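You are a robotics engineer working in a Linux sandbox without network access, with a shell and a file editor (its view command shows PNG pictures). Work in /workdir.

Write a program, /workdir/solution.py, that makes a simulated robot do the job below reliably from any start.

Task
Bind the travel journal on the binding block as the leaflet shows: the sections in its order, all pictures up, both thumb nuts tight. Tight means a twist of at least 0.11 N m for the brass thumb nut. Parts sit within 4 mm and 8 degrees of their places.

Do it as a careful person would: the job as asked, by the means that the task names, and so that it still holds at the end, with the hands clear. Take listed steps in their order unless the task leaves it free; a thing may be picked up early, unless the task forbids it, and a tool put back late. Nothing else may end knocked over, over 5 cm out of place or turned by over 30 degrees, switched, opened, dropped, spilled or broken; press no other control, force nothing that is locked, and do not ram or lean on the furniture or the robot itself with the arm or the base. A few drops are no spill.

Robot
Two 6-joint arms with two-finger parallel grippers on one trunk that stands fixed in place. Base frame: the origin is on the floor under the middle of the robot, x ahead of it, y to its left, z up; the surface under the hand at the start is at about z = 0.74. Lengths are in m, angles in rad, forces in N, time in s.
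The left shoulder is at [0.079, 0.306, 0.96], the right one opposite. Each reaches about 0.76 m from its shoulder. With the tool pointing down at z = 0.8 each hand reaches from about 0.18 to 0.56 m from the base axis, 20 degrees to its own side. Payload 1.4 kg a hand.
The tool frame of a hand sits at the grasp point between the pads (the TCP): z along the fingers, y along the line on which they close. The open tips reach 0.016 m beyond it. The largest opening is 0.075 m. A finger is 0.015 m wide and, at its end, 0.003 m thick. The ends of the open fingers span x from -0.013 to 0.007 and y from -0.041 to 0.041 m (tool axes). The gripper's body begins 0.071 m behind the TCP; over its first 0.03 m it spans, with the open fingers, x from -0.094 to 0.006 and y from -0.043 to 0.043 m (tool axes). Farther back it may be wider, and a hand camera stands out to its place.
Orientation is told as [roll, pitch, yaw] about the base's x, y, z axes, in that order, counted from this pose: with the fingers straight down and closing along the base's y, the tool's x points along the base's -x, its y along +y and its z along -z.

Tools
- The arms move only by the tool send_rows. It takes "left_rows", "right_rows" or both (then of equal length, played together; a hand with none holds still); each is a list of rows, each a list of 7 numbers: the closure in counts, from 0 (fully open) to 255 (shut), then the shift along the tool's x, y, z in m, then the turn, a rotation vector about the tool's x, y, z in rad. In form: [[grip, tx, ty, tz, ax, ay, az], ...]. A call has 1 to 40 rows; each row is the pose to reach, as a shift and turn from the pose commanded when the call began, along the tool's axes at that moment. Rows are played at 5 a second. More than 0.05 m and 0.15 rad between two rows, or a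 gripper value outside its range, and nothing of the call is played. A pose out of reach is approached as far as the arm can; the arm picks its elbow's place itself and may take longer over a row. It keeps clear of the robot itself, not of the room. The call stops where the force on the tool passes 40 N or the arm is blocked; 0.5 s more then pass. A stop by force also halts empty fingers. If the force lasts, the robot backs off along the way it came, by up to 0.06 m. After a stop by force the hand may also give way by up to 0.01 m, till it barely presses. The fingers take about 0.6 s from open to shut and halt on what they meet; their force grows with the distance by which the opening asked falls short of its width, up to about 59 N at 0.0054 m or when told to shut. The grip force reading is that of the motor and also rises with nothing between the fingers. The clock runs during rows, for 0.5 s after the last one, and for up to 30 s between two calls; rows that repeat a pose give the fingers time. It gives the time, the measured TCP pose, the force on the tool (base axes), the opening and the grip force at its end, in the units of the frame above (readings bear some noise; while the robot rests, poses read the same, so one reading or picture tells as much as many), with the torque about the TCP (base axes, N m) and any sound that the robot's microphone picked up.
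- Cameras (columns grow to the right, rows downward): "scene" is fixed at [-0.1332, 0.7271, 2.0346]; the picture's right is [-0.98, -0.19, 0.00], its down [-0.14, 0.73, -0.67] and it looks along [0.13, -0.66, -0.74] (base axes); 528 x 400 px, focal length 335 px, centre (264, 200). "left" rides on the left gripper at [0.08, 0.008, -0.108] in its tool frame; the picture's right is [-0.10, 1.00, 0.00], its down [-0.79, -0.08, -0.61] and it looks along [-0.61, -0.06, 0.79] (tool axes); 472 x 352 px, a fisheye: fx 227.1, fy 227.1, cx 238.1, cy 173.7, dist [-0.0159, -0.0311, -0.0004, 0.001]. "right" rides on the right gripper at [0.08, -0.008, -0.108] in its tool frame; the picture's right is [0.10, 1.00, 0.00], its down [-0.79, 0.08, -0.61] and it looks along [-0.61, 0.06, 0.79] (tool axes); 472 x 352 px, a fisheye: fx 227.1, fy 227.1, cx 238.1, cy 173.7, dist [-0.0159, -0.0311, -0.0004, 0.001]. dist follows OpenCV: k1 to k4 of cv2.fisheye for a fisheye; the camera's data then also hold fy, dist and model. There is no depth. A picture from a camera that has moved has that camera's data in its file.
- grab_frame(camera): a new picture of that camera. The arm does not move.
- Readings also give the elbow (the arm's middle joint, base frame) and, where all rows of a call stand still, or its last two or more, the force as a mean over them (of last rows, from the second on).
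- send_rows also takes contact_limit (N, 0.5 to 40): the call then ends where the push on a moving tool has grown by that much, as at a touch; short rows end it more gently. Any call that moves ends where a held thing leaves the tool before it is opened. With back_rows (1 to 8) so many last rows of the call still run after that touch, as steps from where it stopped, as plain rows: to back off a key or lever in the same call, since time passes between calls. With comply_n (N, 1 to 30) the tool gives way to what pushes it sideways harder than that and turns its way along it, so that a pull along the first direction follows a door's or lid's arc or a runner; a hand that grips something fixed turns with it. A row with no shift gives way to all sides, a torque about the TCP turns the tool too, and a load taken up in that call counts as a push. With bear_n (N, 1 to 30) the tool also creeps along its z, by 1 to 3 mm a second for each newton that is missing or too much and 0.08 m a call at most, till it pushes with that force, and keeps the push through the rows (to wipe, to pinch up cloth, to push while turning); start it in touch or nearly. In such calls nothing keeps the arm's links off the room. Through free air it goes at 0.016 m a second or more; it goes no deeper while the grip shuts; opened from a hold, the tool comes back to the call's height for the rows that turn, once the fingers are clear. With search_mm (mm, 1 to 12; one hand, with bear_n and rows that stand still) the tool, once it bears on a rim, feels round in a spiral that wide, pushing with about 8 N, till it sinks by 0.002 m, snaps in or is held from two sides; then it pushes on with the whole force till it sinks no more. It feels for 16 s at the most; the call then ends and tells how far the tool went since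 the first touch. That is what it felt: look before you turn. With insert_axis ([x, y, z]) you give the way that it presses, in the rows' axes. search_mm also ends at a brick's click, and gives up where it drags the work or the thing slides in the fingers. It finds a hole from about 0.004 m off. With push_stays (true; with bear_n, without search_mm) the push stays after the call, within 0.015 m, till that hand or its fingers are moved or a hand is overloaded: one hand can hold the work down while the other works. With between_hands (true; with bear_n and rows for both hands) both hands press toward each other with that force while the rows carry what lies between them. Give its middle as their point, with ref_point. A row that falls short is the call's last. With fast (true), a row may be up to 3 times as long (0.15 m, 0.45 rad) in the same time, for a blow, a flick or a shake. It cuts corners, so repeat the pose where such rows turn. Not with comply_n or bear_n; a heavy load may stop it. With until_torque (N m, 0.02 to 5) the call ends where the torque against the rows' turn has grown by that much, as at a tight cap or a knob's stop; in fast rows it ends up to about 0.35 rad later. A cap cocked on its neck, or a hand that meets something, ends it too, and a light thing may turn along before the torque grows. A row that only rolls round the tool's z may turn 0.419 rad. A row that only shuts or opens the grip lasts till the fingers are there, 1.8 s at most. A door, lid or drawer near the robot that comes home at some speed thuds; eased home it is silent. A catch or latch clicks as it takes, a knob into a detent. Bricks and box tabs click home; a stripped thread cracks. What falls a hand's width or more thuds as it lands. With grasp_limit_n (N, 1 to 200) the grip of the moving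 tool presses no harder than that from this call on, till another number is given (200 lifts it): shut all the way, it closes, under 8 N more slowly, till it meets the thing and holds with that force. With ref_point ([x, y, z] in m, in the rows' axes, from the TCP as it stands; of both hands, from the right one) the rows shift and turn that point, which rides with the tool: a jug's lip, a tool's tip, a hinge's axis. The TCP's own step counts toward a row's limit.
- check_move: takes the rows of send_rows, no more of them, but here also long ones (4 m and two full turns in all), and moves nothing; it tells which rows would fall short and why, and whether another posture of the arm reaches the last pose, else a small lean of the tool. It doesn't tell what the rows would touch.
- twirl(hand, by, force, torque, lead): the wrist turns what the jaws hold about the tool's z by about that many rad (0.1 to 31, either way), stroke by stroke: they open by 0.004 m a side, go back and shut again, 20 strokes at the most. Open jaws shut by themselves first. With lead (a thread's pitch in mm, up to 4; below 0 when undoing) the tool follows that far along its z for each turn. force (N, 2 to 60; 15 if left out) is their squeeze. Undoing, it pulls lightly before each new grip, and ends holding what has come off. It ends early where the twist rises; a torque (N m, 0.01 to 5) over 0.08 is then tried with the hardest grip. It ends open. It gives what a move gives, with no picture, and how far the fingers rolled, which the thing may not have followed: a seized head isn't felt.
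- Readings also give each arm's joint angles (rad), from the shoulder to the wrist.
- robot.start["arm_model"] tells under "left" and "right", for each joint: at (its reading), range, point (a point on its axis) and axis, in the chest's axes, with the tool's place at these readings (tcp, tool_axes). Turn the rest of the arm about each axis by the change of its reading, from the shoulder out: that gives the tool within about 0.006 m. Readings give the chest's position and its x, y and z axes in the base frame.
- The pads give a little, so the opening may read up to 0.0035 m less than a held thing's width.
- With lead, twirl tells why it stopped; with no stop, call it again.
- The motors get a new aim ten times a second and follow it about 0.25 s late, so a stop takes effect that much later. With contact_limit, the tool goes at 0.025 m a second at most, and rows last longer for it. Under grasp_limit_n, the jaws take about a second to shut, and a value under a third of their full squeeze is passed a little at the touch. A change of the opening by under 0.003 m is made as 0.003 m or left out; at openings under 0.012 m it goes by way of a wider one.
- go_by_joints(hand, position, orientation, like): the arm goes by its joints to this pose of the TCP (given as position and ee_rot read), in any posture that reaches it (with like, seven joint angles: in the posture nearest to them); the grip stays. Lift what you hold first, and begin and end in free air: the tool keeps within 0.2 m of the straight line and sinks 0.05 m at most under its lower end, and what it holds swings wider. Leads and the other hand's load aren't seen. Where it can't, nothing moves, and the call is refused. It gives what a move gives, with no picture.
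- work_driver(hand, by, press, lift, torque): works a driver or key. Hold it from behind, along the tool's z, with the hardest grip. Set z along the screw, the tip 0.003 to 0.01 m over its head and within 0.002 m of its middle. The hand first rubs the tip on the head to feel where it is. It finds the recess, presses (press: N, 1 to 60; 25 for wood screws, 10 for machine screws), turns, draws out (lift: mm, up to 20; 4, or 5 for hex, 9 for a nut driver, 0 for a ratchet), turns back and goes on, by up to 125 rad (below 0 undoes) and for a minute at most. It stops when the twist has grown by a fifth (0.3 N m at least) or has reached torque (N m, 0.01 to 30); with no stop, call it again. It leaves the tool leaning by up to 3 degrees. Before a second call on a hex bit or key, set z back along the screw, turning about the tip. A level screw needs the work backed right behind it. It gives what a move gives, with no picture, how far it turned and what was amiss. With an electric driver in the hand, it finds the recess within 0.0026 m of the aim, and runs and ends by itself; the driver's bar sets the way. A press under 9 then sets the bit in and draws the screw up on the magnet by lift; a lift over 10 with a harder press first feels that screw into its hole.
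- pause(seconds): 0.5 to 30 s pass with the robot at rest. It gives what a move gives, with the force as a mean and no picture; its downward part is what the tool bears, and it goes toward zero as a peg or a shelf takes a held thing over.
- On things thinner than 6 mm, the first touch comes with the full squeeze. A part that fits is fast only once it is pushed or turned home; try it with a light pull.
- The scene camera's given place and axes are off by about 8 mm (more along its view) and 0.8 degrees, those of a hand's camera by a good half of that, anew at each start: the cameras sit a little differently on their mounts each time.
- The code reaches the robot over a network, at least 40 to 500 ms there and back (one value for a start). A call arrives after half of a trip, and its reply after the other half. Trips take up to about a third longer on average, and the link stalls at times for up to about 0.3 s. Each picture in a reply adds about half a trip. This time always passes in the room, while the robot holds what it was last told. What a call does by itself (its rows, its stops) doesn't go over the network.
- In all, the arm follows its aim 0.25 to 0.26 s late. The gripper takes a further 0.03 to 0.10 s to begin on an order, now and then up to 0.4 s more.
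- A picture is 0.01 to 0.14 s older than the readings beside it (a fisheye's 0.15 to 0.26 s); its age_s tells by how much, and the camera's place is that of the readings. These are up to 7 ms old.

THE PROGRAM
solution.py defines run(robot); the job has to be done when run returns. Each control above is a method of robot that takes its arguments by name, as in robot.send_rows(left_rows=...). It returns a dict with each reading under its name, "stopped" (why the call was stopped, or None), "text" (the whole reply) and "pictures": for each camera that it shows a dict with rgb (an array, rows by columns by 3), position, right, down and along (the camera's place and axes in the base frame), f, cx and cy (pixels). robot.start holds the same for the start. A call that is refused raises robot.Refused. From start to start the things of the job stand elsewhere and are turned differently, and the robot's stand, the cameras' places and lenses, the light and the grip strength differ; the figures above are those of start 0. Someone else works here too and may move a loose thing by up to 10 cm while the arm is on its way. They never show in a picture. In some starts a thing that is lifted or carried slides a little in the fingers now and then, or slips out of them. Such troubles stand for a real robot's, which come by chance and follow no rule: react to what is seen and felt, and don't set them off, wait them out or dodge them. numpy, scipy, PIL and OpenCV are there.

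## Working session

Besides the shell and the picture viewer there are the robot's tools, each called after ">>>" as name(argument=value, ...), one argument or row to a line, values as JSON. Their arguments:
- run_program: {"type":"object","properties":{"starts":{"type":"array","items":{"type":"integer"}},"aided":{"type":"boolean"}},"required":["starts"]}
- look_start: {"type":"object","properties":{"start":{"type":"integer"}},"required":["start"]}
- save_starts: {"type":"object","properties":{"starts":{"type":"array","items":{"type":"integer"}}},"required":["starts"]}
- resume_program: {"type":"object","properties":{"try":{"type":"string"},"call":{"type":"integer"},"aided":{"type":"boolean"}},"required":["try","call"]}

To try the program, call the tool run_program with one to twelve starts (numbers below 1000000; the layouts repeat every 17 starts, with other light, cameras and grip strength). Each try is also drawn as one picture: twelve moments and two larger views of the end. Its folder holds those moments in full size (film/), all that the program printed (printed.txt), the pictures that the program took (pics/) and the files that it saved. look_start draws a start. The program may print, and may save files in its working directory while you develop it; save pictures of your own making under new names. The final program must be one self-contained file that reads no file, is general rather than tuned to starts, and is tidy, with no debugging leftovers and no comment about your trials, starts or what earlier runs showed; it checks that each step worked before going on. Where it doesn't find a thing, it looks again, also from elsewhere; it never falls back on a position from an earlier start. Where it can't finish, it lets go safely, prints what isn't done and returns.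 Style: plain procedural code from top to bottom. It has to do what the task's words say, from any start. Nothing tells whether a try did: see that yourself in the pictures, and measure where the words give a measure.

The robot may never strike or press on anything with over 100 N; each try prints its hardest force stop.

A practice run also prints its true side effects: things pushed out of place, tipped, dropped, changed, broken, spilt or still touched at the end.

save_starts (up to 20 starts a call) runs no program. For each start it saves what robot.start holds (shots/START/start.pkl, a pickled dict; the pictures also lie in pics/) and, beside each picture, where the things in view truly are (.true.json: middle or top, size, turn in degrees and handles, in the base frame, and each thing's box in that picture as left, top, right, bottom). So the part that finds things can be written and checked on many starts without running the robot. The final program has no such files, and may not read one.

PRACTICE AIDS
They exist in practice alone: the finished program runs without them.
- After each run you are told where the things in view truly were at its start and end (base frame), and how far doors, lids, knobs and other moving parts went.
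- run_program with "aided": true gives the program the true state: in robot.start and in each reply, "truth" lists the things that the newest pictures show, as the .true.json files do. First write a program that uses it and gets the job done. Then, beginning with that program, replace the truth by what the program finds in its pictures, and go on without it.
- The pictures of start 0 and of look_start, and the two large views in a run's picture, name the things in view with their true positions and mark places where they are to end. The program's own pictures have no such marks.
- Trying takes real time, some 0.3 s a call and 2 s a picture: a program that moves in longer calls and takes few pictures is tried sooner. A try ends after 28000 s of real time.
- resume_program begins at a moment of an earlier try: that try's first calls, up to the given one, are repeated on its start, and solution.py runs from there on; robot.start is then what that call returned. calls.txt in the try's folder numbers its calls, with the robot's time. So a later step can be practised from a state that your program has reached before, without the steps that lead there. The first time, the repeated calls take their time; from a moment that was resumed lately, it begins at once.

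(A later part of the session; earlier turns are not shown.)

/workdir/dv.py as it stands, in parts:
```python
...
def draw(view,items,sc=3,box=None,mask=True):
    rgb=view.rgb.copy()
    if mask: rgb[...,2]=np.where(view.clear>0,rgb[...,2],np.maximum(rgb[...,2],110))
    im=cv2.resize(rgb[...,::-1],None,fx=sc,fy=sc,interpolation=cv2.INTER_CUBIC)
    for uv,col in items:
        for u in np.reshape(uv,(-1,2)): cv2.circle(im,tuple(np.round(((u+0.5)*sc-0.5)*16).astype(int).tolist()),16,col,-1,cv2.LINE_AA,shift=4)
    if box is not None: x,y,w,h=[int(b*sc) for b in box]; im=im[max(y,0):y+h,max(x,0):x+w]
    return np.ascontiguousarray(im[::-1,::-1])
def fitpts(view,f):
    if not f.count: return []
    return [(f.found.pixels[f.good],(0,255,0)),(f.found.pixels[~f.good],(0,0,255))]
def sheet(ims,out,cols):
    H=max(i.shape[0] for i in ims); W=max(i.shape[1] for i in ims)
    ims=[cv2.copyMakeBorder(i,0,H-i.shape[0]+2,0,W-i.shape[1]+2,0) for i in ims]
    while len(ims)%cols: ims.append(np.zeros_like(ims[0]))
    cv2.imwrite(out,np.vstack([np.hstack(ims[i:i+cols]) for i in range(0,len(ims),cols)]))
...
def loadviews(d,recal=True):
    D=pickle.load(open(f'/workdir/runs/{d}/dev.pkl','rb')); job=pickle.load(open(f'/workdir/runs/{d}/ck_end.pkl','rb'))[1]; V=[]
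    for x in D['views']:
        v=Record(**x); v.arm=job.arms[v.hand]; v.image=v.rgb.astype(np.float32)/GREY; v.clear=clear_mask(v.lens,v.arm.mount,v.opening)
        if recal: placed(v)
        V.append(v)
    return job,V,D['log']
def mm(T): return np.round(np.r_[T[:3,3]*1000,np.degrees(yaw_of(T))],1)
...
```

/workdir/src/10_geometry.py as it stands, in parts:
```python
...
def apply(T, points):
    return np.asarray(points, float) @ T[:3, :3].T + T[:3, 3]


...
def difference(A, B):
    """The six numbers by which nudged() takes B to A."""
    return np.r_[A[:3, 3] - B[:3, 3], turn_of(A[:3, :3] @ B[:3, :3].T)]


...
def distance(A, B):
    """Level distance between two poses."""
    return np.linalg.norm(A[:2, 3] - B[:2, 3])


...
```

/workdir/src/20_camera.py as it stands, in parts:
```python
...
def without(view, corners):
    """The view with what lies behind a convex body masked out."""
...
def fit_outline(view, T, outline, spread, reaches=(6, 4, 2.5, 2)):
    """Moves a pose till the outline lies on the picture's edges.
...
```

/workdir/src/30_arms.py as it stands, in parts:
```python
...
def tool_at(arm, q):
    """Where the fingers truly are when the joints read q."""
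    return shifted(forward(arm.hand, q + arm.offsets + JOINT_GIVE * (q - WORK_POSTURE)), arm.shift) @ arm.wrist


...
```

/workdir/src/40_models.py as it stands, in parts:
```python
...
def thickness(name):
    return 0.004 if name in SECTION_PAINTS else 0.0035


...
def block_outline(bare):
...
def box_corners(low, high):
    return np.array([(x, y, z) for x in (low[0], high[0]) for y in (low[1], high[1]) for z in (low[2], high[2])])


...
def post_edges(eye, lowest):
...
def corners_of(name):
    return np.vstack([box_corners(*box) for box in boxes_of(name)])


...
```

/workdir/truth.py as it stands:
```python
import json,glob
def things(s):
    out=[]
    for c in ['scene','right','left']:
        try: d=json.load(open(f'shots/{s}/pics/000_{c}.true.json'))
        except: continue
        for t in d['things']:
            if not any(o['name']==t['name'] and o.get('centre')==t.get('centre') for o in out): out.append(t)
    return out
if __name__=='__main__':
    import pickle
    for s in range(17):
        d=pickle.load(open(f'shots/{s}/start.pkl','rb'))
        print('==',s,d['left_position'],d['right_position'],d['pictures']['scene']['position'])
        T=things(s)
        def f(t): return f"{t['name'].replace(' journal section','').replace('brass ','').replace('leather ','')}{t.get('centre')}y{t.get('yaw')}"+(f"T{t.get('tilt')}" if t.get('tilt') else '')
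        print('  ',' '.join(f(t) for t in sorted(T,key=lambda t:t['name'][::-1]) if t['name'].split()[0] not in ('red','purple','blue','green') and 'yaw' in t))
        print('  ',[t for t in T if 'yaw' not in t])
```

```bash
cd /workdir; cat dv.py; cat solution.py; python3 truth.py
```

```text
import glob,pickle,sys
for f in sorted(glob.glob('/workdir/src/*.py')): exec(compile(open(f).read(),f,'exec'))
np.set_printoptions(linewidth=220,suppress=True,precision=2)
def nominal(h):
    R=Rotation.from_rotvec([-0.4967,-0.5476,1.6012] if h=='left' else [-0.5334,-0.4838,1.4155]).as_matrix()
    return pose((0.08,0.008*SIDE[h],-0.108),R)
def oldviews(d):
    log=pickle.load(open(f'/workdir/runs/{d}/log.pkl','rb')); last=log[0][2]; V=[]; prev={h:None for h in HANDS}; cmd={}
    for n,k,r in log:
        if r and 'left_position' in r: last=r
        if n=='cmd': cmd[k['h']]=pose(k['p'],k['R'])
        if n=='grab_frame':
            h=k['camera']; pic=r['pictures'][h]; Tt=read_pose(last,h)
            V.append(Record(hand=h,rgb=pic['rgb'],image=pic['rgb'].astype(np.float32)/110,lens=make_lens(pic),opening=last[h+'_opening'],tool=Tt,q=joints_for(h,Tt),qc=joints_for(h,cmd[h]),reply=last))
    M={}
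    for h in HANDS:
        w=[v for v in V if v.hand==h and v.tool[2,3]>1.1 and v.opening>0.07]
        if w: M[h],s=find_mount(w[0],nominal(h),w[0].opening); print(d,h,difference(M[h],nominal(h))*1e3,round(s,2))
        else: M[h]=nominal(h)
    for v in V: v.mount=M[v.hand]; v.T=v.tool@v.mount; v.clear=clear_mask(v.lens,v.mount,v.opening)
    return V
def draw(view,items,sc=3,box=None,mask=True):
    rgb=view.rgb.copy()
    if mask: rgb[...,2]=np.where(view.clear>0,rgb[...,2],np.maximum(rgb[...,2],110))
    im=cv2.resize(rgb[...,::-1],None,fx=sc,fy=sc,interpolation=cv2.INTER_CUBIC)
    for uv,col in items:
        for u in np.reshape(uv,(-1,2)): cv2.circle(im,tuple(np.round(((u+0.5)*sc-0.5)*16).astype(int).tolist()),16,col,-1,cv2.LINE_AA,shift=4)
    if box is not None: x,y,w,h=[int(b*sc) for b in box]; im=im[max(y,0):y+h,max(x,0):x+w]
    return np.ascontiguousarray(im[::-1,::-1])
def fitpts(view,f):
    if not f.count: return []
    return [(f.found.pixels[f.good],(0,255,0)),(f.found.pixels[~f.good],(0,0,255))]
def sheet(ims,out,cols):
    H=max(i.shape[0] for i in ims); W=max(i.shape[1] for i in ims)
    ims=[cv2.copyMakeBorder(i,0,H-i.shape[0]+2,0,W-i.shape[1]+2,0) for i in ims]
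    while len(ims)%cols: ims.append(np.zeros_like(ims[0]))
    cv2.imwrite(out,np.vstack([np.hstack(ims[i:i+cols]) for i in range(0,len(ims),cols)]))
COLS=[(200,0,0),(0,140,0),(0,0,220),(160,0,160),(0,140,200),(120,120,0),(0,0,0),(120,120,120)]
def plot(series,w=300,h=260,title='',line=True):
    im=np.full((h,w,3),255,np.uint8); X=np.concatenate([s[0] for s in series]); Y=np.concatenate([s[1] for s in series])
    x0,x1,y0,y1=X.min(),X.max()+1e-9,Y.min(),Y.max()+1e-9
    f=lambda x,y:(int(30+(x-x0)/(x1-x0)*(w-36)),int(h-16-(y-y0)/(y1-y0)*(h-30)))
    def ticks(a,b):
        s=10**np.floor(np.log10((b-a)/2.5)); s*=[1,2,5][int(np.searchsorted([2,5],(b-a)/2.5/s))]; return np.arange(np.ceil(a/s),b/s)*s
    for t in ticks(x0,x1): cv2.line(im,f(t,y0),f(t,y1),(220,220,220)); cv2.putText(im,f'{t:g}',(f(t,y0)[0]-8,h-3),0,0.35,(0,0,0))
    for t in ticks(y0,y1): cv2.line(im,f(x0,t),f(x1,t),(220,220,220)); cv2.putText(im,f'{t:g}',(1,f(x0,t)[1]+3),0,0.35,(0,0,0))
    for k,(x,y) in enumerate(series):
        P=[f(a,b) for a,b in zip(x,y)]
        if line: cv2.polylines(im,[np.array(P)],False,COLS[k%8],1,cv2.LINE_AA)
        for p in P: cv2.circle(im,p,1+(not line),COLS[k%8],-1)
    cv2.putText(im,title,(34,11),0,0.4,(0,0,0)); return im
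def rect(view,P,z,u0,u1,v0,v1,res=0.00025,grid=10):
    U,W=np.meshgrid(np.arange(u0,u1,res)+res/2,np.arange(v1,v0,-res)-res/2); uv=project(view,apply(P,np.stack([U,W,U*0+z],-1)))
    im=cv2.remap(view.rgb,uv.astype(np.float32),None,cv2.INTER_CUBIC)[...,::-1].copy(); ov=im.copy()
    for x in range(int(np.ceil(u0*1000/grid))*grid,int(u1*1000)+1,grid):
        c=int(round((x/1000-u0)/res)); cv2.line(ov,(c,0),(c,9999),(255,255,255) if x else (0,255,255))
        if x%(2*grid)==0: cv2.putText(im,str(x),(c+2,10),0,0.4,(255,255,255));cv2.putText(ov,str(x),(c+2,10),0,0.4,(255,255,255))
    for y in range(int(np.ceil(v0*1000/grid))*grid,int(v1*1000)+1,grid):
        c=int(round((v1-y/1000)/res)); cv2.line(ov,(0,c),(9999,c),(255,255,255) if y else (0,255,255))
        if y%(2*grid)==0: cv2.putText(im,str(y),(2,c-2),0,0.4,(255,255,255));cv2.putText(ov,str(y),(2,c-2),0,0.4,(255,255,255))
    return cv2.addWeighted(im,0.7,ov,0.3,0)
NAMES={'black':'back','brown':'front','binding':'block'}
def truth_poses(T):
    out={}
    for t in T:
        if 'yaw' not in t: continue
        n=t['name'].split()[0]; n=NAMES.get(n,n)
        if 'section' in t['name'] or 'cover' in t['name']: out[n]=flat_pose(*t['centre'][:2],t['centre'][2]+0.002,np.radians(t['yaw']))
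        elif n=='block': out[n]=flat_pose(*t['centre'][:2],0.77,np.radians(t['yaw']))
    return out
def quiet(f,*a):
    import io,contextlib
    with contextlib.redirect_stdout(io.StringIO()): return f(*a)

# ---- dev harness
import os,time,traceback
class Spy:
    def __init__(s,robot,n=0): s.r=robot; s.start=robot.start; s.Refused=robot.Refused; s.n=n; s.last=robot.start; s.t=robot.start.get('time',0); s.truth=robot.start.get('truth'); s.log=[]; s.views=[]; s.tag=''
    def __getattr__(s,n):
        f=getattr(s.r,n)
        def g(**k):
            s.n+=1
            r=f(**k); s.t=r.get('time',s.t); s.truth=r.get('truth',s.truth)
            if 'left_position' in r: s.last=r
            s.log.append((s.n,n,k,{a:b for a,b in r.items() if a not in('pictures','truth')}))
            if r.get('stopped'): print(f'   [call {s.n} {n} stopped: {r["stopped"]}]')
            return r
        return g
_look=look
def look(job,arm):
    v=_look(job,arm); r=job.robot
    r.views.append(dict(n=r.n,tag=sys._getframe(1).f_code.co_name+':'+r.tag,hand=arm.hand,q=v.q,T=v.T.copy(),rgb=np.round(v.image*GREY).astype(np.uint8),opening=arm.opening,mount=arm.mount,lens=arm.lens,truth=r.truth,held=None if arm.held is None else (arm.held.name,arm.held.T.copy()),things={k:t.T.copy() for k,t in job.things.items()}))
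    return v
def checkpoint(job,name):
    r=job.robot; job.robot=None
    pickle.dump((r.n,job),open(f'ck_{name}.pkl','wb')); job.robot=r; print(f'## checkpoint {name} call {r.n} t={r.t}')
def restore(robot,path):
    n,job=pickle.load(open(path,'rb')); job.robot=Spy(robot,n); return job
def finish(job):
    r=job.robot; pickle.dump(dict(views=r.views,log=r.log),open('dev.pkl','wb')); checkpoint(job,'end')
def loadviews(d,recal=True):
    D=pickle.load(open(f'/workdir/runs/{d}/dev.pkl','rb')); job=pickle.load(open(f'/workdir/runs/{d}/ck_end.pkl','rb'))[1]; V=[]
    for x in D['views']:
        v=Record(**x); v.arm=job.arms[v.hand]; v.image=v.rgb.astype(np.float32)/GREY; v.clear=clear_mask(v.lens,v.arm.mount,v.opening)
        if recal: placed(v)
        V.append(v)
    return job,V,D['log']
def mm(T): return np.round(np.r_[T[:3,3]*1000,np.degrees(yaw_of(T))],1)
def show(V,out='v/a.png',cols=3,sc=1.2):
    ims=[]
    for v in V:
        im=cv2.resize(np.ascontiguousarray(v.rgb[::-1,::-1,::-1]),None,fx=sc,fy=sc,interpolation=cv2.INTER_CUBIC)
        cv2.putText(im,f'{v.n} {v.hand[0]} {v.tag}',(3,14),0,0.45,(0,255,255),1); ims.append(im)
    sheet(ims,out,cols)
def all_truth(job):
    out=[]
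    for T in [job.robot.start.get('truth')]+[v['truth'] for v in job.robot.views]:
        for t in T or []:
            if 'centre' in t and not any(o['name']==t['name'] and np.linalg.norm(np.subtract(o['centre'],t['centre']))<0.004 for o in out): out.append(t)
    return out
def report(job):
    T=truth_poses(all_truth(job))
    print('errors',job.errors[:15]*1e3,job.errors[15:]*1e3,len(job.sightings))
    for n in FLAT_THINGS:
        print(n,(mm(job.things[n].T)-mm(T[n])) if n in job.things and n in T else 'MISSING' if n not in job.things else 'notruth',end='; ')
    print()
def recal(job,V):
    V=[v for v in V if v.tag[:5]!='learn' and 'hand' not in v.tag]
    for it in range(2):
        job.sightings=[]
        for v in V:
            for n in FLAT_THINGS:
                t=job.things[n]; f=fit_outline(placed(v),t.T,outline_of(n),CLOSE*2,(5,3,2.5,2))
                if f.support>0.65 and f.seen>0.45 and distance(v.T,t.T)<0.3: note_sighting(job,v,f,t)
        calibrate(job,3)
    for v in V: placed(v)
def truth_shift(job):
    T=truth_poses(job.truth); return np.r_[np.median([job.things[n].T[:2,3]-T[n][:2,3] for n in T if n in job.things],0),0]
def zoom(v,p,half=0.02,size=240,items=(),gamma=1):
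    c=project(v,p); r=half*v.lens.f/np.linalg.norm(np.subtract(p,v.T[:3,3])); k=size/(2*r)
    A=np.array([[-k,0,size/2+k*c[0]],[0,-k,size/2+k*c[1]]]); im=cv2.warpAffine((255*(v.rgb[...,::-1]/255.)**gamma).astype(np.uint8),A,(size,size),flags=cv2.INTER_CUBIC)
    for uv,col in items:
        for u in np.reshape(uv,(-1,2)): cv2.circle(im,tuple(np.round((A@np.r_[u,1])*16).astype(int).tolist()),14,col,-1,cv2.LINE_AA,shift=4)
    return im
import sys; sys.path.insert(0,'/workdir')
from dv import *
def tr(job,key):
    print('   truth',[(t['name'][:9],t['centre'],t.get('yaw'),t.get('tilt')) for t in job.robot.truth if any(k in t['name'] for k in key.split())])
def see_posts(job,v,z):
    v=past_load(v); F=see(job,v,'front',seen=0.25); g=(F if F is not None else job.things['front'].T)@pose((-0.073,0,-z-0.004))
    f=fit_outline(v,g,lambda eye:post_edges(eye,z+0.011),[.001,.001,.0005,.005,.005,.02],(3,2,2)); print('   posts',F is not None,f.support,f.seen,difference(f.T,g)*1e3,mm(f.T)); return f.T
def run(robot):
    job=restore(robot,'/workdir/runs/010_start6/ck_yellow.pkl'); L,R=job.arms['left'],job.arms['right']
    try:
        z=0.0115; done=['back','purple','yellow']
        for name in ['teal','red','green','pink','blue','orange','front']:
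            z+=thickness(name); B=job.things['block'].T
            plan=plan_move(job,name,job.things[name].T,plate_grasps(name),[B@pose((0,0,z))],0.068-z,ignore=['block','bar']+done); arm=plan.arm
            print(name,arm.hand,pick(job,name,plan,25),job.robot.t)
            travel(job,arm,hold_at(arm,shifted(B@pose((0,0,0.066)),(-0.1,0,0))),0.83)
            v=look(job,arm); see_held(job,v); B=see(job,past_load(v),'block',block_outline(False),seen=0.3); print('block',mm(B))
            T=hold_at(arm,B@pose((0,0,0.063))); move(job,arm,T,speed=0.08)
            settle(job,arm,T,apply(arm.held.T,(-0.073,0,0))); see_held(job,look(job,arm))
            T=hold_at(arm,B@pose((0,0,0.05))); move(job,arm,T,speed=0.02); print('on',difference(tool_of(arm),T)*1e3)
            if z<0.04: T=hold_at(arm,B@pose((0,0,z+0.005))); move(job,arm,T,speed=0.04); print('down',difference(tool_of(arm),T)*1e3)
            else: T=hold_at(arm,B@pose((0,0,z+0.005))); move(job,arm,T,speed=0.02)
            let_go(job,arm,0.07); job.things[name].T=B@pose((0,0,z)); T=see(job,look(job,arm),name); print('lies',T is not None and difference(T,B@pose((0,0,z)))*1e3); tr(job,name+' bar'); done.append(name)
        checkpoint(job,'plates')
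        ws=[t for t in job.truth if 'washer' in t['name']]; ns=[t for t in job.truth if 'nut' in t['name']]
        for k,t in enumerate(ws): job.things[f'{k} washer']=Record(T=pose((*t['centre'][:2],0.7585)))
        for k,t in enumerate(ns): job.things[f'{k} nut']=Record(T=pose((*t['centre'][:2],0.7465)))
        for k in range(2):
            name=f'{k} washer'; at=job.things['block'].T@pose(HOLES[k]+(0,0,z+0.0025))
            plan=plan_move(job,name,job.things[name].T,ring_grasps(0.009,-0.0025,(0,10,20,30)),[pose(at[:3,3],turn((0,0,a))) for a in np.arange(24)*np.pi/12],0.035,ignore=['block','bar','0 washer']+done); arm=plan.arm
            print(name,arm.hand,plan.cost,pick(job,name,plan,15),job.robot.t); goal=plan.goal
            travel(job,arm,hold_at(arm,shifted(goal,UP*0.032)),0.835)
            v=look(job,arm); see_held(job,v); P=see_posts(job,v,z); tip=apply(P,(0,POST_Y*(1-2*k),POST_TOP))
            goal=pose(tip,goal[:3,:3]); T=hold_at(arm,shifted(goal,UP*0.005)); move(job,arm,T,speed=0.03); settle(job,arm,T,arm.held.T[:3,3]); print('settled',difference(tool_of(arm),T)*1e3); see_held(job,look(job,arm))
            T=hold_at(arm,shifted(goal,UP*-0.01)); move(job,arm,T,speed=0.02); print('down',difference(tool_of(arm),T)*1e3); see_held(job,look(job,arm))
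            let_go(job,arm,0.03); look(job,arm); tr(job,'washer bar front')
        checkpoint(job,'washers')
    except Exception: traceback.print_exc()
    finish(job)
== 0 [0.3016, 0.3928, 0.9598] [0.3106, -0.2421, 0.9609] [-0.1332  0.7271  2.0346]
   binding block[0.523, -0.023, 0.755]y-92.0 orange[0.351, -0.26, 0.756]y-90.0 pink[0.615, -0.259, 0.756]y-90.0 teal[0.745, 0.227, 0.756]y-81.0 yellow[0.484, 0.186, 0.756]y-81.0 post bar[0.682, -0.164, 0.77]y166.0 washer[0.485, -0.388, 0.758]y90.0 washer[0.535, -0.388, 0.758]y90.0 black back cover[0.375, -0.048, 0.756]y-72.0 brown front cover[0.644, -0.018, 0.756]y-100.0 thumb nut[0.52, -0.454, 0.746]y-93.0 thumb nut[0.338, -0.392, 0.746]y-54.0
   []
== 1 [0.2712, 0.0229, 0.9639] [0.2994, -0.2564, 0.9609] [-0.6607  0.85    2.3081]
   binding block[0.421, 0.021, 0.755]y-90.0 orange[0.301, -0.199, 0.756]y-87.0 pink[0.564, -0.185, 0.756]y-87.0 teal[0.557, 0.263, 0.756]y-83.0 yellow[0.295, 0.229, 0.756]y-83.0 post bar[0.353, -0.402, 0.77]y85.0 washer[0.394, -0.33, 0.758]y90.0 washer[0.444, -0.33, 0.758]y90.0 black back cover[0.272, 0.005, 0.756]y-85.0 brown front cover[0.563, 0.039, 0.756]y-85.0 thumb nut[0.516, -0.371, 0.748]y-1.0T90 thumb nut[0.429, -0.415, 0.746]y-68.0
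   []
== 2 [0.2948, 0.4097, 0.9619] [0.3173, -0.234, 0.9975] [-0.8485 -1.9181  1.7542]
   binding block[0.507, 0.015, 0.755]y-97.0 orange[0.373, -0.195, 0.756]y-90.0 pink[0.637, -0.195, 0.756]y-90.0 teal[0.646, 0.234, 0.756]y-107.0 yellow[0.394, 0.313, 0.756]y-107.0 post bar[0.347, -0.328, 0.77]y-156.0 washer[0.518, -0.328, 0.758]y91.0 washer[0.568, -0.328, 0.758]y91.0 black back cover[0.361, 0.006, 0.756]y-77.0 brown front cover[0.634, 0.033, 0.756]y-78.0 thumb nut[0.708, -0.383, 0.746]y-103.0 thumb nut[0.402, -0.423, 0.746]y36.0
   []
== 3 [0.3127, 0.1137, 0.9823] [0.3136, -0.2383, 0.9611] [-0.1165  0.4962  2.3368]
   binding block[0.46, 0.064, 0.755]y-99.0 orange[0.296, -0.154, 0.756]y-89.0 pink[0.56, -0.149, 0.756]y-89.0 teal[0.592, 0.324, 0.756]y-102.0 yellow[0.334, 0.378, 0.756]y-102.0 post bar[0.309, -0.304, 0.77]y-116.0 washer[0.474, -0.288, 0.758]y90.0 washer[0.524, -0.288, 0.758]y90.0 black back cover[0.305, 0.105, 0.756]y-93.0 brown front cover[0.602, 0.058, 0.756]y-104.0 thumb nut[0.589, -0.264, 0.754]y152.0 thumb nut[0.572, -0.385, 0.746]y157.0
   []
== 4 [0.276, 0.1863, 1.0217] [0.2805, -0.4302, 0.9573] [0.0253 1.055  2.3286]
   binding block[0.451, 0.174, 0.755]y-86.0 orange[0.319, -0.041, 0.756]y-88.0 pink[0.582, -0.031, 0.756]y-88.0 teal[0.611, 0.379, 0.756]y-102.0 yellow[0.353, 0.434, 0.756]y-102.0 post bar[0.719, -0.143, 0.746]y43.0T97 black back cover[0.318, 0.199, 0.756]y-102.0 brown front cover[0.617, 0.183, 0.756]y-77.0 thumb nut[0.284, -0.19, 0.746]y90.0 thumb nut[0.257, 0.005, 0.746]y159.0
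   [{'name': 'white card box left front ear', 'centre': [0.364, -0.481, 0.741], 'handles': [[0.342, -0.49, 0.741]], 'moves': 'turns', 'axis': [0.0, 1.0, 0.0], 'pivot': [0.393, -0.48, 0.741], 'now': -0.0, 'shut_open': [90.0, 0.0], 'box': [206, 171, 218, 176]}]
== 5 [0.3043, 0.3873, 0.959] [0.3255, -0.3107, 0.961] [-0.0836 -2.3049  2.1048]
   binding block[0.366, 0.013, 0.755]y-89.0 orange[0.209, -0.192, 0.756]y-92.0 pink[0.472, -0.202, 0.756]y-92.0 teal[0.478, 0.278, 0.756]y-88.0 yellow[0.214, 0.269, 0.756]y-88.0 post bar[0.519, -0.366, 0.77]y-75.0 washer[0.287, -0.354, 0.758]y94.0 washer[0.337, -0.35, 0.758]y94.0 black back cover[0.25, 0.062, 0.756]y-103.0 brown front cover[0.5, -0.011, 0.756]y-100.0 thumb nut[0.233, -0.068, 0.746]y-12.0 thumb nut[0.471, -0.46, 0.746]y52.0
   []
== 6 [0.3156, 0.1018, 0.9623] [0.3521, -0.1766, 0.9614] [-0.3234 -1.9569  1.8954]
   binding block[0.408, 0.07, 0.755]y-91.0 orange[0.298, -0.151, 0.756]y-89.0 pink[0.562, -0.146, 0.756]y-89.0 teal[0.542, 0.281, 0.756]y-90.0 yellow[0.278, 0.28, 0.756]y-90.0 post bar[0.561, -0.361, 0.77]y125.0 washer[0.385, -0.288, 0.758]y90.0 washer[0.435, -0.288, 0.758]y90.0 black back cover[0.257, 0.059, 0.756]y-86.0 brown front cover[0.566, 0.052, 0.756]y-73.0 thumb nut[0.26, -0.354, 0.746]y176.0 thumb nut[0.323, -0.002, 0.746]y9.0
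   []
== 7 [0.2891, 0.4143, 0.9583] [0.3465, -0.231, 0.9612] [-0.7115 -2.5596  2.2952]
   binding block[0.512, 0.017, 0.755]y-96.0 orange[0.353, -0.186, 0.756]y-94.0 pink[0.616, -0.206, 0.756]y-94.0 teal[0.631, 0.269, 0.756]y-83.0 yellow[0.369, 0.236, 0.756]y-83.0 post bar[0.618, -0.409, 0.77]y21.0 washer[0.485, -0.338, 0.758]y90.0 washer[0.535, -0.338, 0.758]y90.0 black back cover[0.387, 0.039, 0.756]y-91.0 brown front cover[0.664, -0.009, 0.756]y-100.0 thumb nut[0.48, -0.412, 0.746]y-169.0 thumb nut[0.325, -0.305, 0.746]y-111.0
   []
== 8 [0.2759, 0.4376, 1.0044] [0.3313, -0.2141, 0.9877] [-0.3329 -1.9762  1.8133]
   fittings board[0.496, -0.282, 0.749]y-90.0 binding block[0.498, 0.091, 0.755]y-84.0 orange[0.374, -0.124, 0.756]y-95.0 pink[0.637, -0.148, 0.756]y-95.0 teal[0.646, 0.307, 0.756]y-99.0 yellow[0.385, 0.349, 0.756]y-99.0 post bar[0.492, -0.361, 0.77]y105.0 washer[0.486, -0.282, 0.758]y90.0 washer[0.536, -0.282, 0.758]y90.0 black back cover[0.369, 0.078, 0.756]y-81.0 brown front cover[0.615, 0.057, 0.756]y-84.0 drying rest[0.506, -0.136, 0.747]y-95.0
   []
== 9 [0.3355, 0.2077, 0.9611] [0.304, -0.1368, 0.9612] [0.0776 0.5493 2.3015]
   binding block[0.486, 0.167, 0.755]y-89.0 orange[0.33, -0.034, 0.756]y-93.0 pink[0.593, -0.049, 0.756]y-93.0 teal[0.6, 0.381, 0.756]y-94.0 yellow[0.337, 0.397, 0.756]y-94.0 post bar[0.557, -0.255, 0.77]y-159.0 washer[0.435, -0.188, 0.758]y90.0 washer[0.485, -0.188, 0.758]y90.0 black back cover[0.366, 0.168, 0.756]y-96.0 brown front cover[0.604, 0.167, 0.756]y-87.0 thumb nut[0.274, -0.147, 0.746]y-106.0 thumb nut[0.338, -0.2, 0.754]y6.0
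   []
== 10 [0.3167, 0.1048, 0.9617] [0.2584, -0.4667, 0.9579] [-0.0521  0.6005  2.2185]
   binding block[0.504, 0.095, 0.755]y-101.0 orange[0.363, -0.161, 0.756]y-87.0 pink[0.627, -0.146, 0.756]y-87.0 teal[0.638, 0.349, 0.756]y-83.0 yellow[0.376, 0.315, 0.756]y-83.0 post bar[0.674, -0.276, 0.77]y-81.0 washer[0.485, -0.288, 0.758]y90.0 washer[0.535, -0.288, 0.758]y90.0 black back cover[0.37, 0.039, 0.756]y-81.0 brown front cover[0.659, 0.123, 0.756]y-79.0 drying rest[0.37, 0.039, 0.747]y-81.0
   []
== 11 [0.2646, 0.063, 1.0003] [0.2977, -0.1494, 0.9898] [-0.5465  0.8324  1.9663]
   binding block[0.355, 0.092, 0.755]y98.0 orange[0.223, -0.13, 0.756]y-95.0 pink[0.486, -0.153, 0.756]y-95.0 teal[0.485, 0.345, 0.756]y-82.0 yellow[0.224, 0.306, 0.756]y-82.0 post bar[0.554, -0.325, 0.778]y134.0 washer[0.425, -0.316, 0.758]y97.0 washer[0.475, -0.31, 0.758]y97.0 black back cover[0.221, 0.074, 0.756]y-101.0 brown front cover[0.482, 0.086, 0.756]y-78.0 drying rest[0.355, -0.141, 0.747]y-95.0 thumb nut[0.285, -0.249, 0.746]y-85.0
   []
== 12 [0.2999, 0.1485, 0.9625] [0.348, -0.1844, 0.9613] [-0.2699  0.6518  2.1662]
   binding block[0.46, 0.123, 0.755]y-89.0 orange[0.325, -0.084, 0.756]y-94.0 pink[0.588, -0.104, 0.756]y-94.0 teal[0.588, 0.387, 0.756]y-85.0 yellow[0.325, 0.363, 0.756]y-85.0 post bar[0.275, -0.22, 0.77]y-153.0 washer[0.435, -0.236, 0.758]y90.0 washer[0.485, -0.237, 0.758]y90.0 black back cover[0.334, 0.161, 0.756]y-68.0 brown front cover[0.574, 0.163, 0.756]y-101.0 thumb nut[0.519, -0.298, 0.746]y-159.0 thumb nut[0.664, -0.327, 0.746]y-149.0
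   []
== 13 [0.3107, 0.1288, 0.9609] [0.3389, -0.2018, 0.9614] [0.0041 0.5708 2.2353]
   binding block[0.518, 0.096, 0.755]y-96.0 orange[0.377, -0.129, 0.756]y-90.0 pink[0.641, -0.13, 0.756]y-90.0 teal[0.638, 0.302, 0.756]y-99.0 yellow[0.377, 0.343, 0.756]y-99.0 post bar[0.576, -0.342, 0.77]y-108.0 washer[0.438, -0.274, 0.758]y93.0 washer[0.488, -0.271, 0.758]y93.0 black back cover[0.375, 0.103, 0.756]y-108.0 brown front cover[0.676, 0.111, 0.756]y-86.0 drying rest[0.375, 0.103, 0.747]y-108.0 thumb nut[0.378, -0.368, 0.746]y34.0
   []
== 14 [0.2689, 0.0413, 0.9629] [0.3502, -0.2729, 0.9611] [-0.0657  0.4603  2.2533]
   binding block[0.407, 0.027, 0.755]y-74.0 orange[0.273, -0.195, 0.756]y-90.0 pink[0.537, -0.195, 0.756]y-90.0 teal[0.53, 0.318, 0.756]y-80.0 yellow[0.27, 0.273, 0.756]y-80.0 post bar[0.385, -0.405, 0.77]y15.0 washer[0.382, -0.322, 0.758]y91.0 washer[0.432, -0.322, 0.758]y91.0 black back cover[0.279, 0.053, 0.756]y-89.0 brown front cover[0.55, 0.023, 0.756]y-90.0 thumb nut[0.491, -0.404, 0.746]y81.0 thumb nut[0.21, -0.135, 0.746]y-151.0
   []
== 15 [0.2898, 0.4137, 0.9598] [0.353, -0.2823, 0.9613] [-0.112   0.5085  2.288 ]
   binding block[0.518, 0.042, 0.755]y-99.0 orange[0.372, -0.209, 0.756]y-84.0 pink[0.634, -0.182, 0.756]y-84.0 teal[0.627, 0.272, 0.756]y-84.0 yellow[0.364, 0.246, 0.756]y-84.0 post bar[0.594, -0.406, 0.77]y-69.0 washer[0.485, -0.338, 0.758]y90.0 washer[0.535, -0.338, 0.758]y90.0 black back cover[0.363, 0.032, 0.756]y-103.0 brown front cover[0.655, 0.013, 0.756]y-94.0 thumb nut[0.34, -0.087, 0.746]y32.0 thumb nut[0.427, -0.395, 0.746]y144.0
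   []
== 16 [0.3384, 0.2568, 1.0136] [0.2926, -0.4179, 1.0177] [-0.2547  0.6195  2.2658]
   binding block[0.407, 0.175, 0.755]y-101.0 orange[0.272, -0.037, 0.756]y-94.0 pink[0.535, -0.057, 0.756]y-94.0 teal[0.554, 0.417, 0.756]y-99.0 yellow[0.293, 0.458, 0.756]y-99.0 post bar[0.617, -0.264, 0.77]y134.0 washer[0.385, -0.188, 0.758]y90.0 washer[0.435, -0.188, 0.758]y90.0 black back cover[0.257, 0.216, 0.756]y-90.0 brown front cover[0.548, 0.215, 0.756]y-96.0 thumb nut[0.258, -0.226, 0.746]y-117.0 thumb nut[0.217, 0.076, 0.746]y-103.0
   []
```

```bash
cd /workdir; ls; ls runs; ls runs/011_start6; ls v | head -50; cat runs/011_start6/printed.txt | tail -40; tail -5 runs/011_start6/calls.txt
```

```text
__pycache__
ba.py
camtrue.pkl
cols.pkl
crop.py
dev.py
dv.py
fingercal.py
fingercal2.py
fingerdata.pkl
kin.py
mont.py
obs.pkl
pics
r009.pkl
rect.pkl
runs
shots
sight.pkl
solution.py
src
start0
t1.py
t10.py
t11.py
t12.py
t13.py
t14.py
t15.py
t16.py
t17.py
t18.py
t19.py
t2.py
t20.py
t21.py
t22.py
t23.py
t24.py
t25.py
t26.py
t3.py
t4.py
t5.py
t6.py
t7.py
t8.py
t9.py
truth.py
v
vis.py
002_start0
003_start11
004_start0
005_start1
005_start11
005_start4
005_start6
006_start0
006_start1
006_start2
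006_start3
006_start4
006_start5
006_start6
006_start7
006_start8
007_start1
007_start14
007_start6
008_start17
008_start18
008_start19
008_start20
009_start1
009_start11
009_start4
009_start6
010_start6
011_start6
calls.txt
ck_end.pkl
dev.pkl
film
film.png
pics
printed.txt
solution.py
a.png
b.png
s0_left.png
s0_right.png
s0_scene.png
scenes0.png
scenes1.png
   settled [-2.86 -0.16 -0.31 -0.4  17.64 -1.8 ] 3.0711318663068625
   gripped [-2.45 -0.2  -0.02 -0.5  16.66 -1.8 ] 0.0554
   held teal 0.67 0.88 [ 1.5  -0.01 -1.   -9.75  4.76 -5.62] opening 0.0554
teal left True 405.2
   held teal 0.79 0.88 [-0.12 -0.01  0.17  4.23  2.78  1.  ] opening 0.0554
block [407.3  69.3 770.1 -91.6]
   held teal 0.71 0.88 [ 0.17 -0.07 -0.23 -6.47  0.7  -0.8 ] opening 0.0554
on [-1.26 -0.05  0.5   1.26  1.46 -0.09]
down [-1.18 -0.1   0.79  1.33  1.53 -0.09]
lies [-0.17 -1.06  2.01  0.    0.   -0.44]
   truth [('brass pos', [0.409, 0.143, 0.796], -92.0, 0), ('teal jour', [0.407, 0.069, 0.783], -92.0, 0)]
   seen red [ 0.65  0.75  0.32  0.    0.   -0.89]
   arrive [-0.1   0.51 -0.08  1.84  1.44  3.42]
   settled [-0.1   0.51 -0.08  1.84  1.44  3.42] 0.5348566023255323
   gripped [-1.01  1.31 -1.16  4.39  4.12  3.04] 0.055
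   held red 0.85 0.85 [-2.2   0.01 -0.17  3.69  2.5  -3.35] opening 0.055
red left True 440.6
   held red 0.83 0.85 [ 0.02  0.01 -0.01  2.78  0.07 -2.63] opening 0.055
block [407.7  71.9 770.3 -91.3]
   held red 0.8 0.85 [-0.36 -0.05  0.37 -5.36 -1.32  1.06] opening 0.055
on [-0.03 -0.46  1.24  3.69 -0.38 -0.49]
down [-1.35 -0.46  0.62 -2.76 -0.09 -0.44]
lies [ 0.43 -1.37 -0.04  0.    0.   -4.94]
   truth [('brass pos', [0.409, 0.144, 0.796], -92.0, 0), ('red journ', [0.407, 0.071, 0.787], -91.0, 0)]
   seen green [-0.08  0.36 -0.26  0.    0.    0.43]
   arrive [0.08 0.63 0.83 0.61 2.14 0.34]
   settled [-0.4   0.71 -0.37  0.62  2.24  0.14] 0.8328956578183566
   gripped [-0.51  0.73 -0.17  0.56  1.87 -0.08] 0.0554
   held green 0.86 0.88 [-0.5   0.   -0.62  8.62  6.06  0.08] opening 0.0554
green left True 477.1
   held green 0.85 0.88 [-0.08  0.06  0.07  6.    1.32  0.77] opening 0.0554
Traceback (most recent call last):
  File "solution.py", line 17, in run
    v=look(job,arm); see_held(job,v); B=see(job,past_load(v),'block',block_outline(False),seen=0.3); print('block',mm(B))
                                                                                                                   ~~^^^
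  File "/workdir/dv.py", line 108, in mm
    def mm(T): return np.round(np.r_[T[:3,3]*1000,np.degrees(yaw_of(T))],1)
                                     ~^^^^^^
TypeError: 'NoneType' object is not subscriptable
## checkpoint end call 217 t=482.2
213 474.8 s send_rows
214 477.1 s send_rows
215 477.3 s grab_frame
216 482.2 s send_rows
217 482.4 s grab_frame
```

View /workdir/start0/pics/000_scene.png

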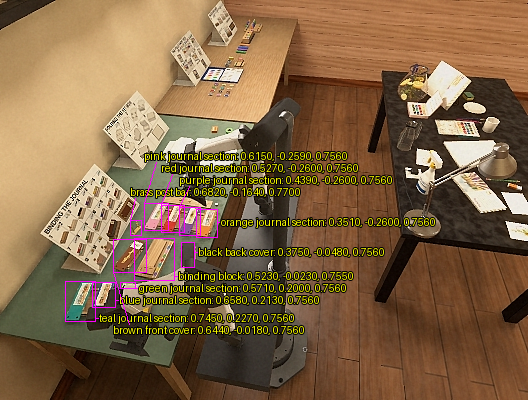

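```bash
cd /workdir; mkdir -p old; mv t[0-9]*.py old/ 2>/dev/null; cat > t1.py <<'E'
from dv import *
ims=[]
for run in ['010_start6','011_start6']:
    job,V,log=loadviews(run)
    for v in V:
        if v.tag.startswith('run') and v.held and v.held[0] in PAINTS:
            name=v.held[0]; order=['back','purple','yellow','teal','red','green']; z=sum(thickness(n) for n in order[:order.index(name)])
            B=v.things['block']; H=tool_at(v.arm,v.q)@v.held[1]
            if distance(H,B)<0.05: continue
            w=without(v,apply(H,corners_of(name)))
            w2=without(w,apply(B,box_corners((-0.087,-0.031,0),(0.087,0.031,max(z,1e-4)))))
            f=fit_outline(w2,B,block_outline(False),STANDING,(8,5,3,2,2))
            g=f.T@POCKET
            p=fit_outline(w,g,lambda eye:post_edges(eye,z+0.010),[.001,.001,.0003,.005,.005,.02],(3,2,2))
            tb=[t for t in v.truth if 'post bar' in t['name']]
            print(v.n,name,round(f.support,2),round(f.seen,2),mm(f.T),'posts',round(p.support,2),round(p.seen,2),difference(p.T,g)*1e3,np.sqrt(np.diag(np.linalg.inv(p.info+np.diag(np.array([.01,.01,.0003,.005,.005,.2])**-2.))))*1e3,tb and tb[0]['centre'])
            ims.append(draw(w2,fitpts(w2,f)+fitpts(w,p),sc=1.5))
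sheet(ims[-4:],'v/a.png',2)
E
python3 t1.py
```

```text
119 back 0.94 0.69 [407.4  68.8 769.7 -91.5] posts 0.92 1.0 [  0.6    0.86   0.09   4.48  -1.34 -16.85] [0.39 0.14 0.29 3.51 4.69 3.07] [0.409, 0.143, 0.796]
141 purple 0.93 0.49 [407.8  70.2 770.6 -91.2] posts 1.0 1.0 [ 0.27 -0.21  0.23  1.5  -0.99  2.21] [0.41 0.28 0.28 3.81 4.1  3.81] [0.409, 0.143, 0.796]
160 yellow 0.9 0.44 [407.9  68.7 769.7 -91.5] posts 1.0 1.0 [ 0.23  0.58  0.06  0.86 -0.57  2.05] [0.38 0.16 0.29 3.72 4.64 3.  ] [0.409, 0.143, 0.796]
183 teal 0.87 0.44 [407.3  69.2 769.6 -91.5] posts 0.91 1.0 [ 0.27  0.27  0.09  1.57 -1.11 -8.87] [0.39 0.16 0.29 3.95 4.68 3.16] [0.409, 0.143, 0.796]
200 red 0.9 0.38 [407.8  71.4 769.6 -91.3] posts 0.9 1.0 [ 0.26 -0.62  0.15  0.13  2.11 -2.96] [0.5  0.51 0.28 4.54 3.86 6.26] [0.409, 0.143, 0.796]
217 green 0.89 0.4 [407.7  68.9 770.  -91.5] posts 0.81 1.0 [ 0.17  0.96  0.02 -2.5  -0.12 -3.57] [0.39 0.22 0.29 4.62 4.66 4.4 ] [0.409, 0.144, 0.796]
```

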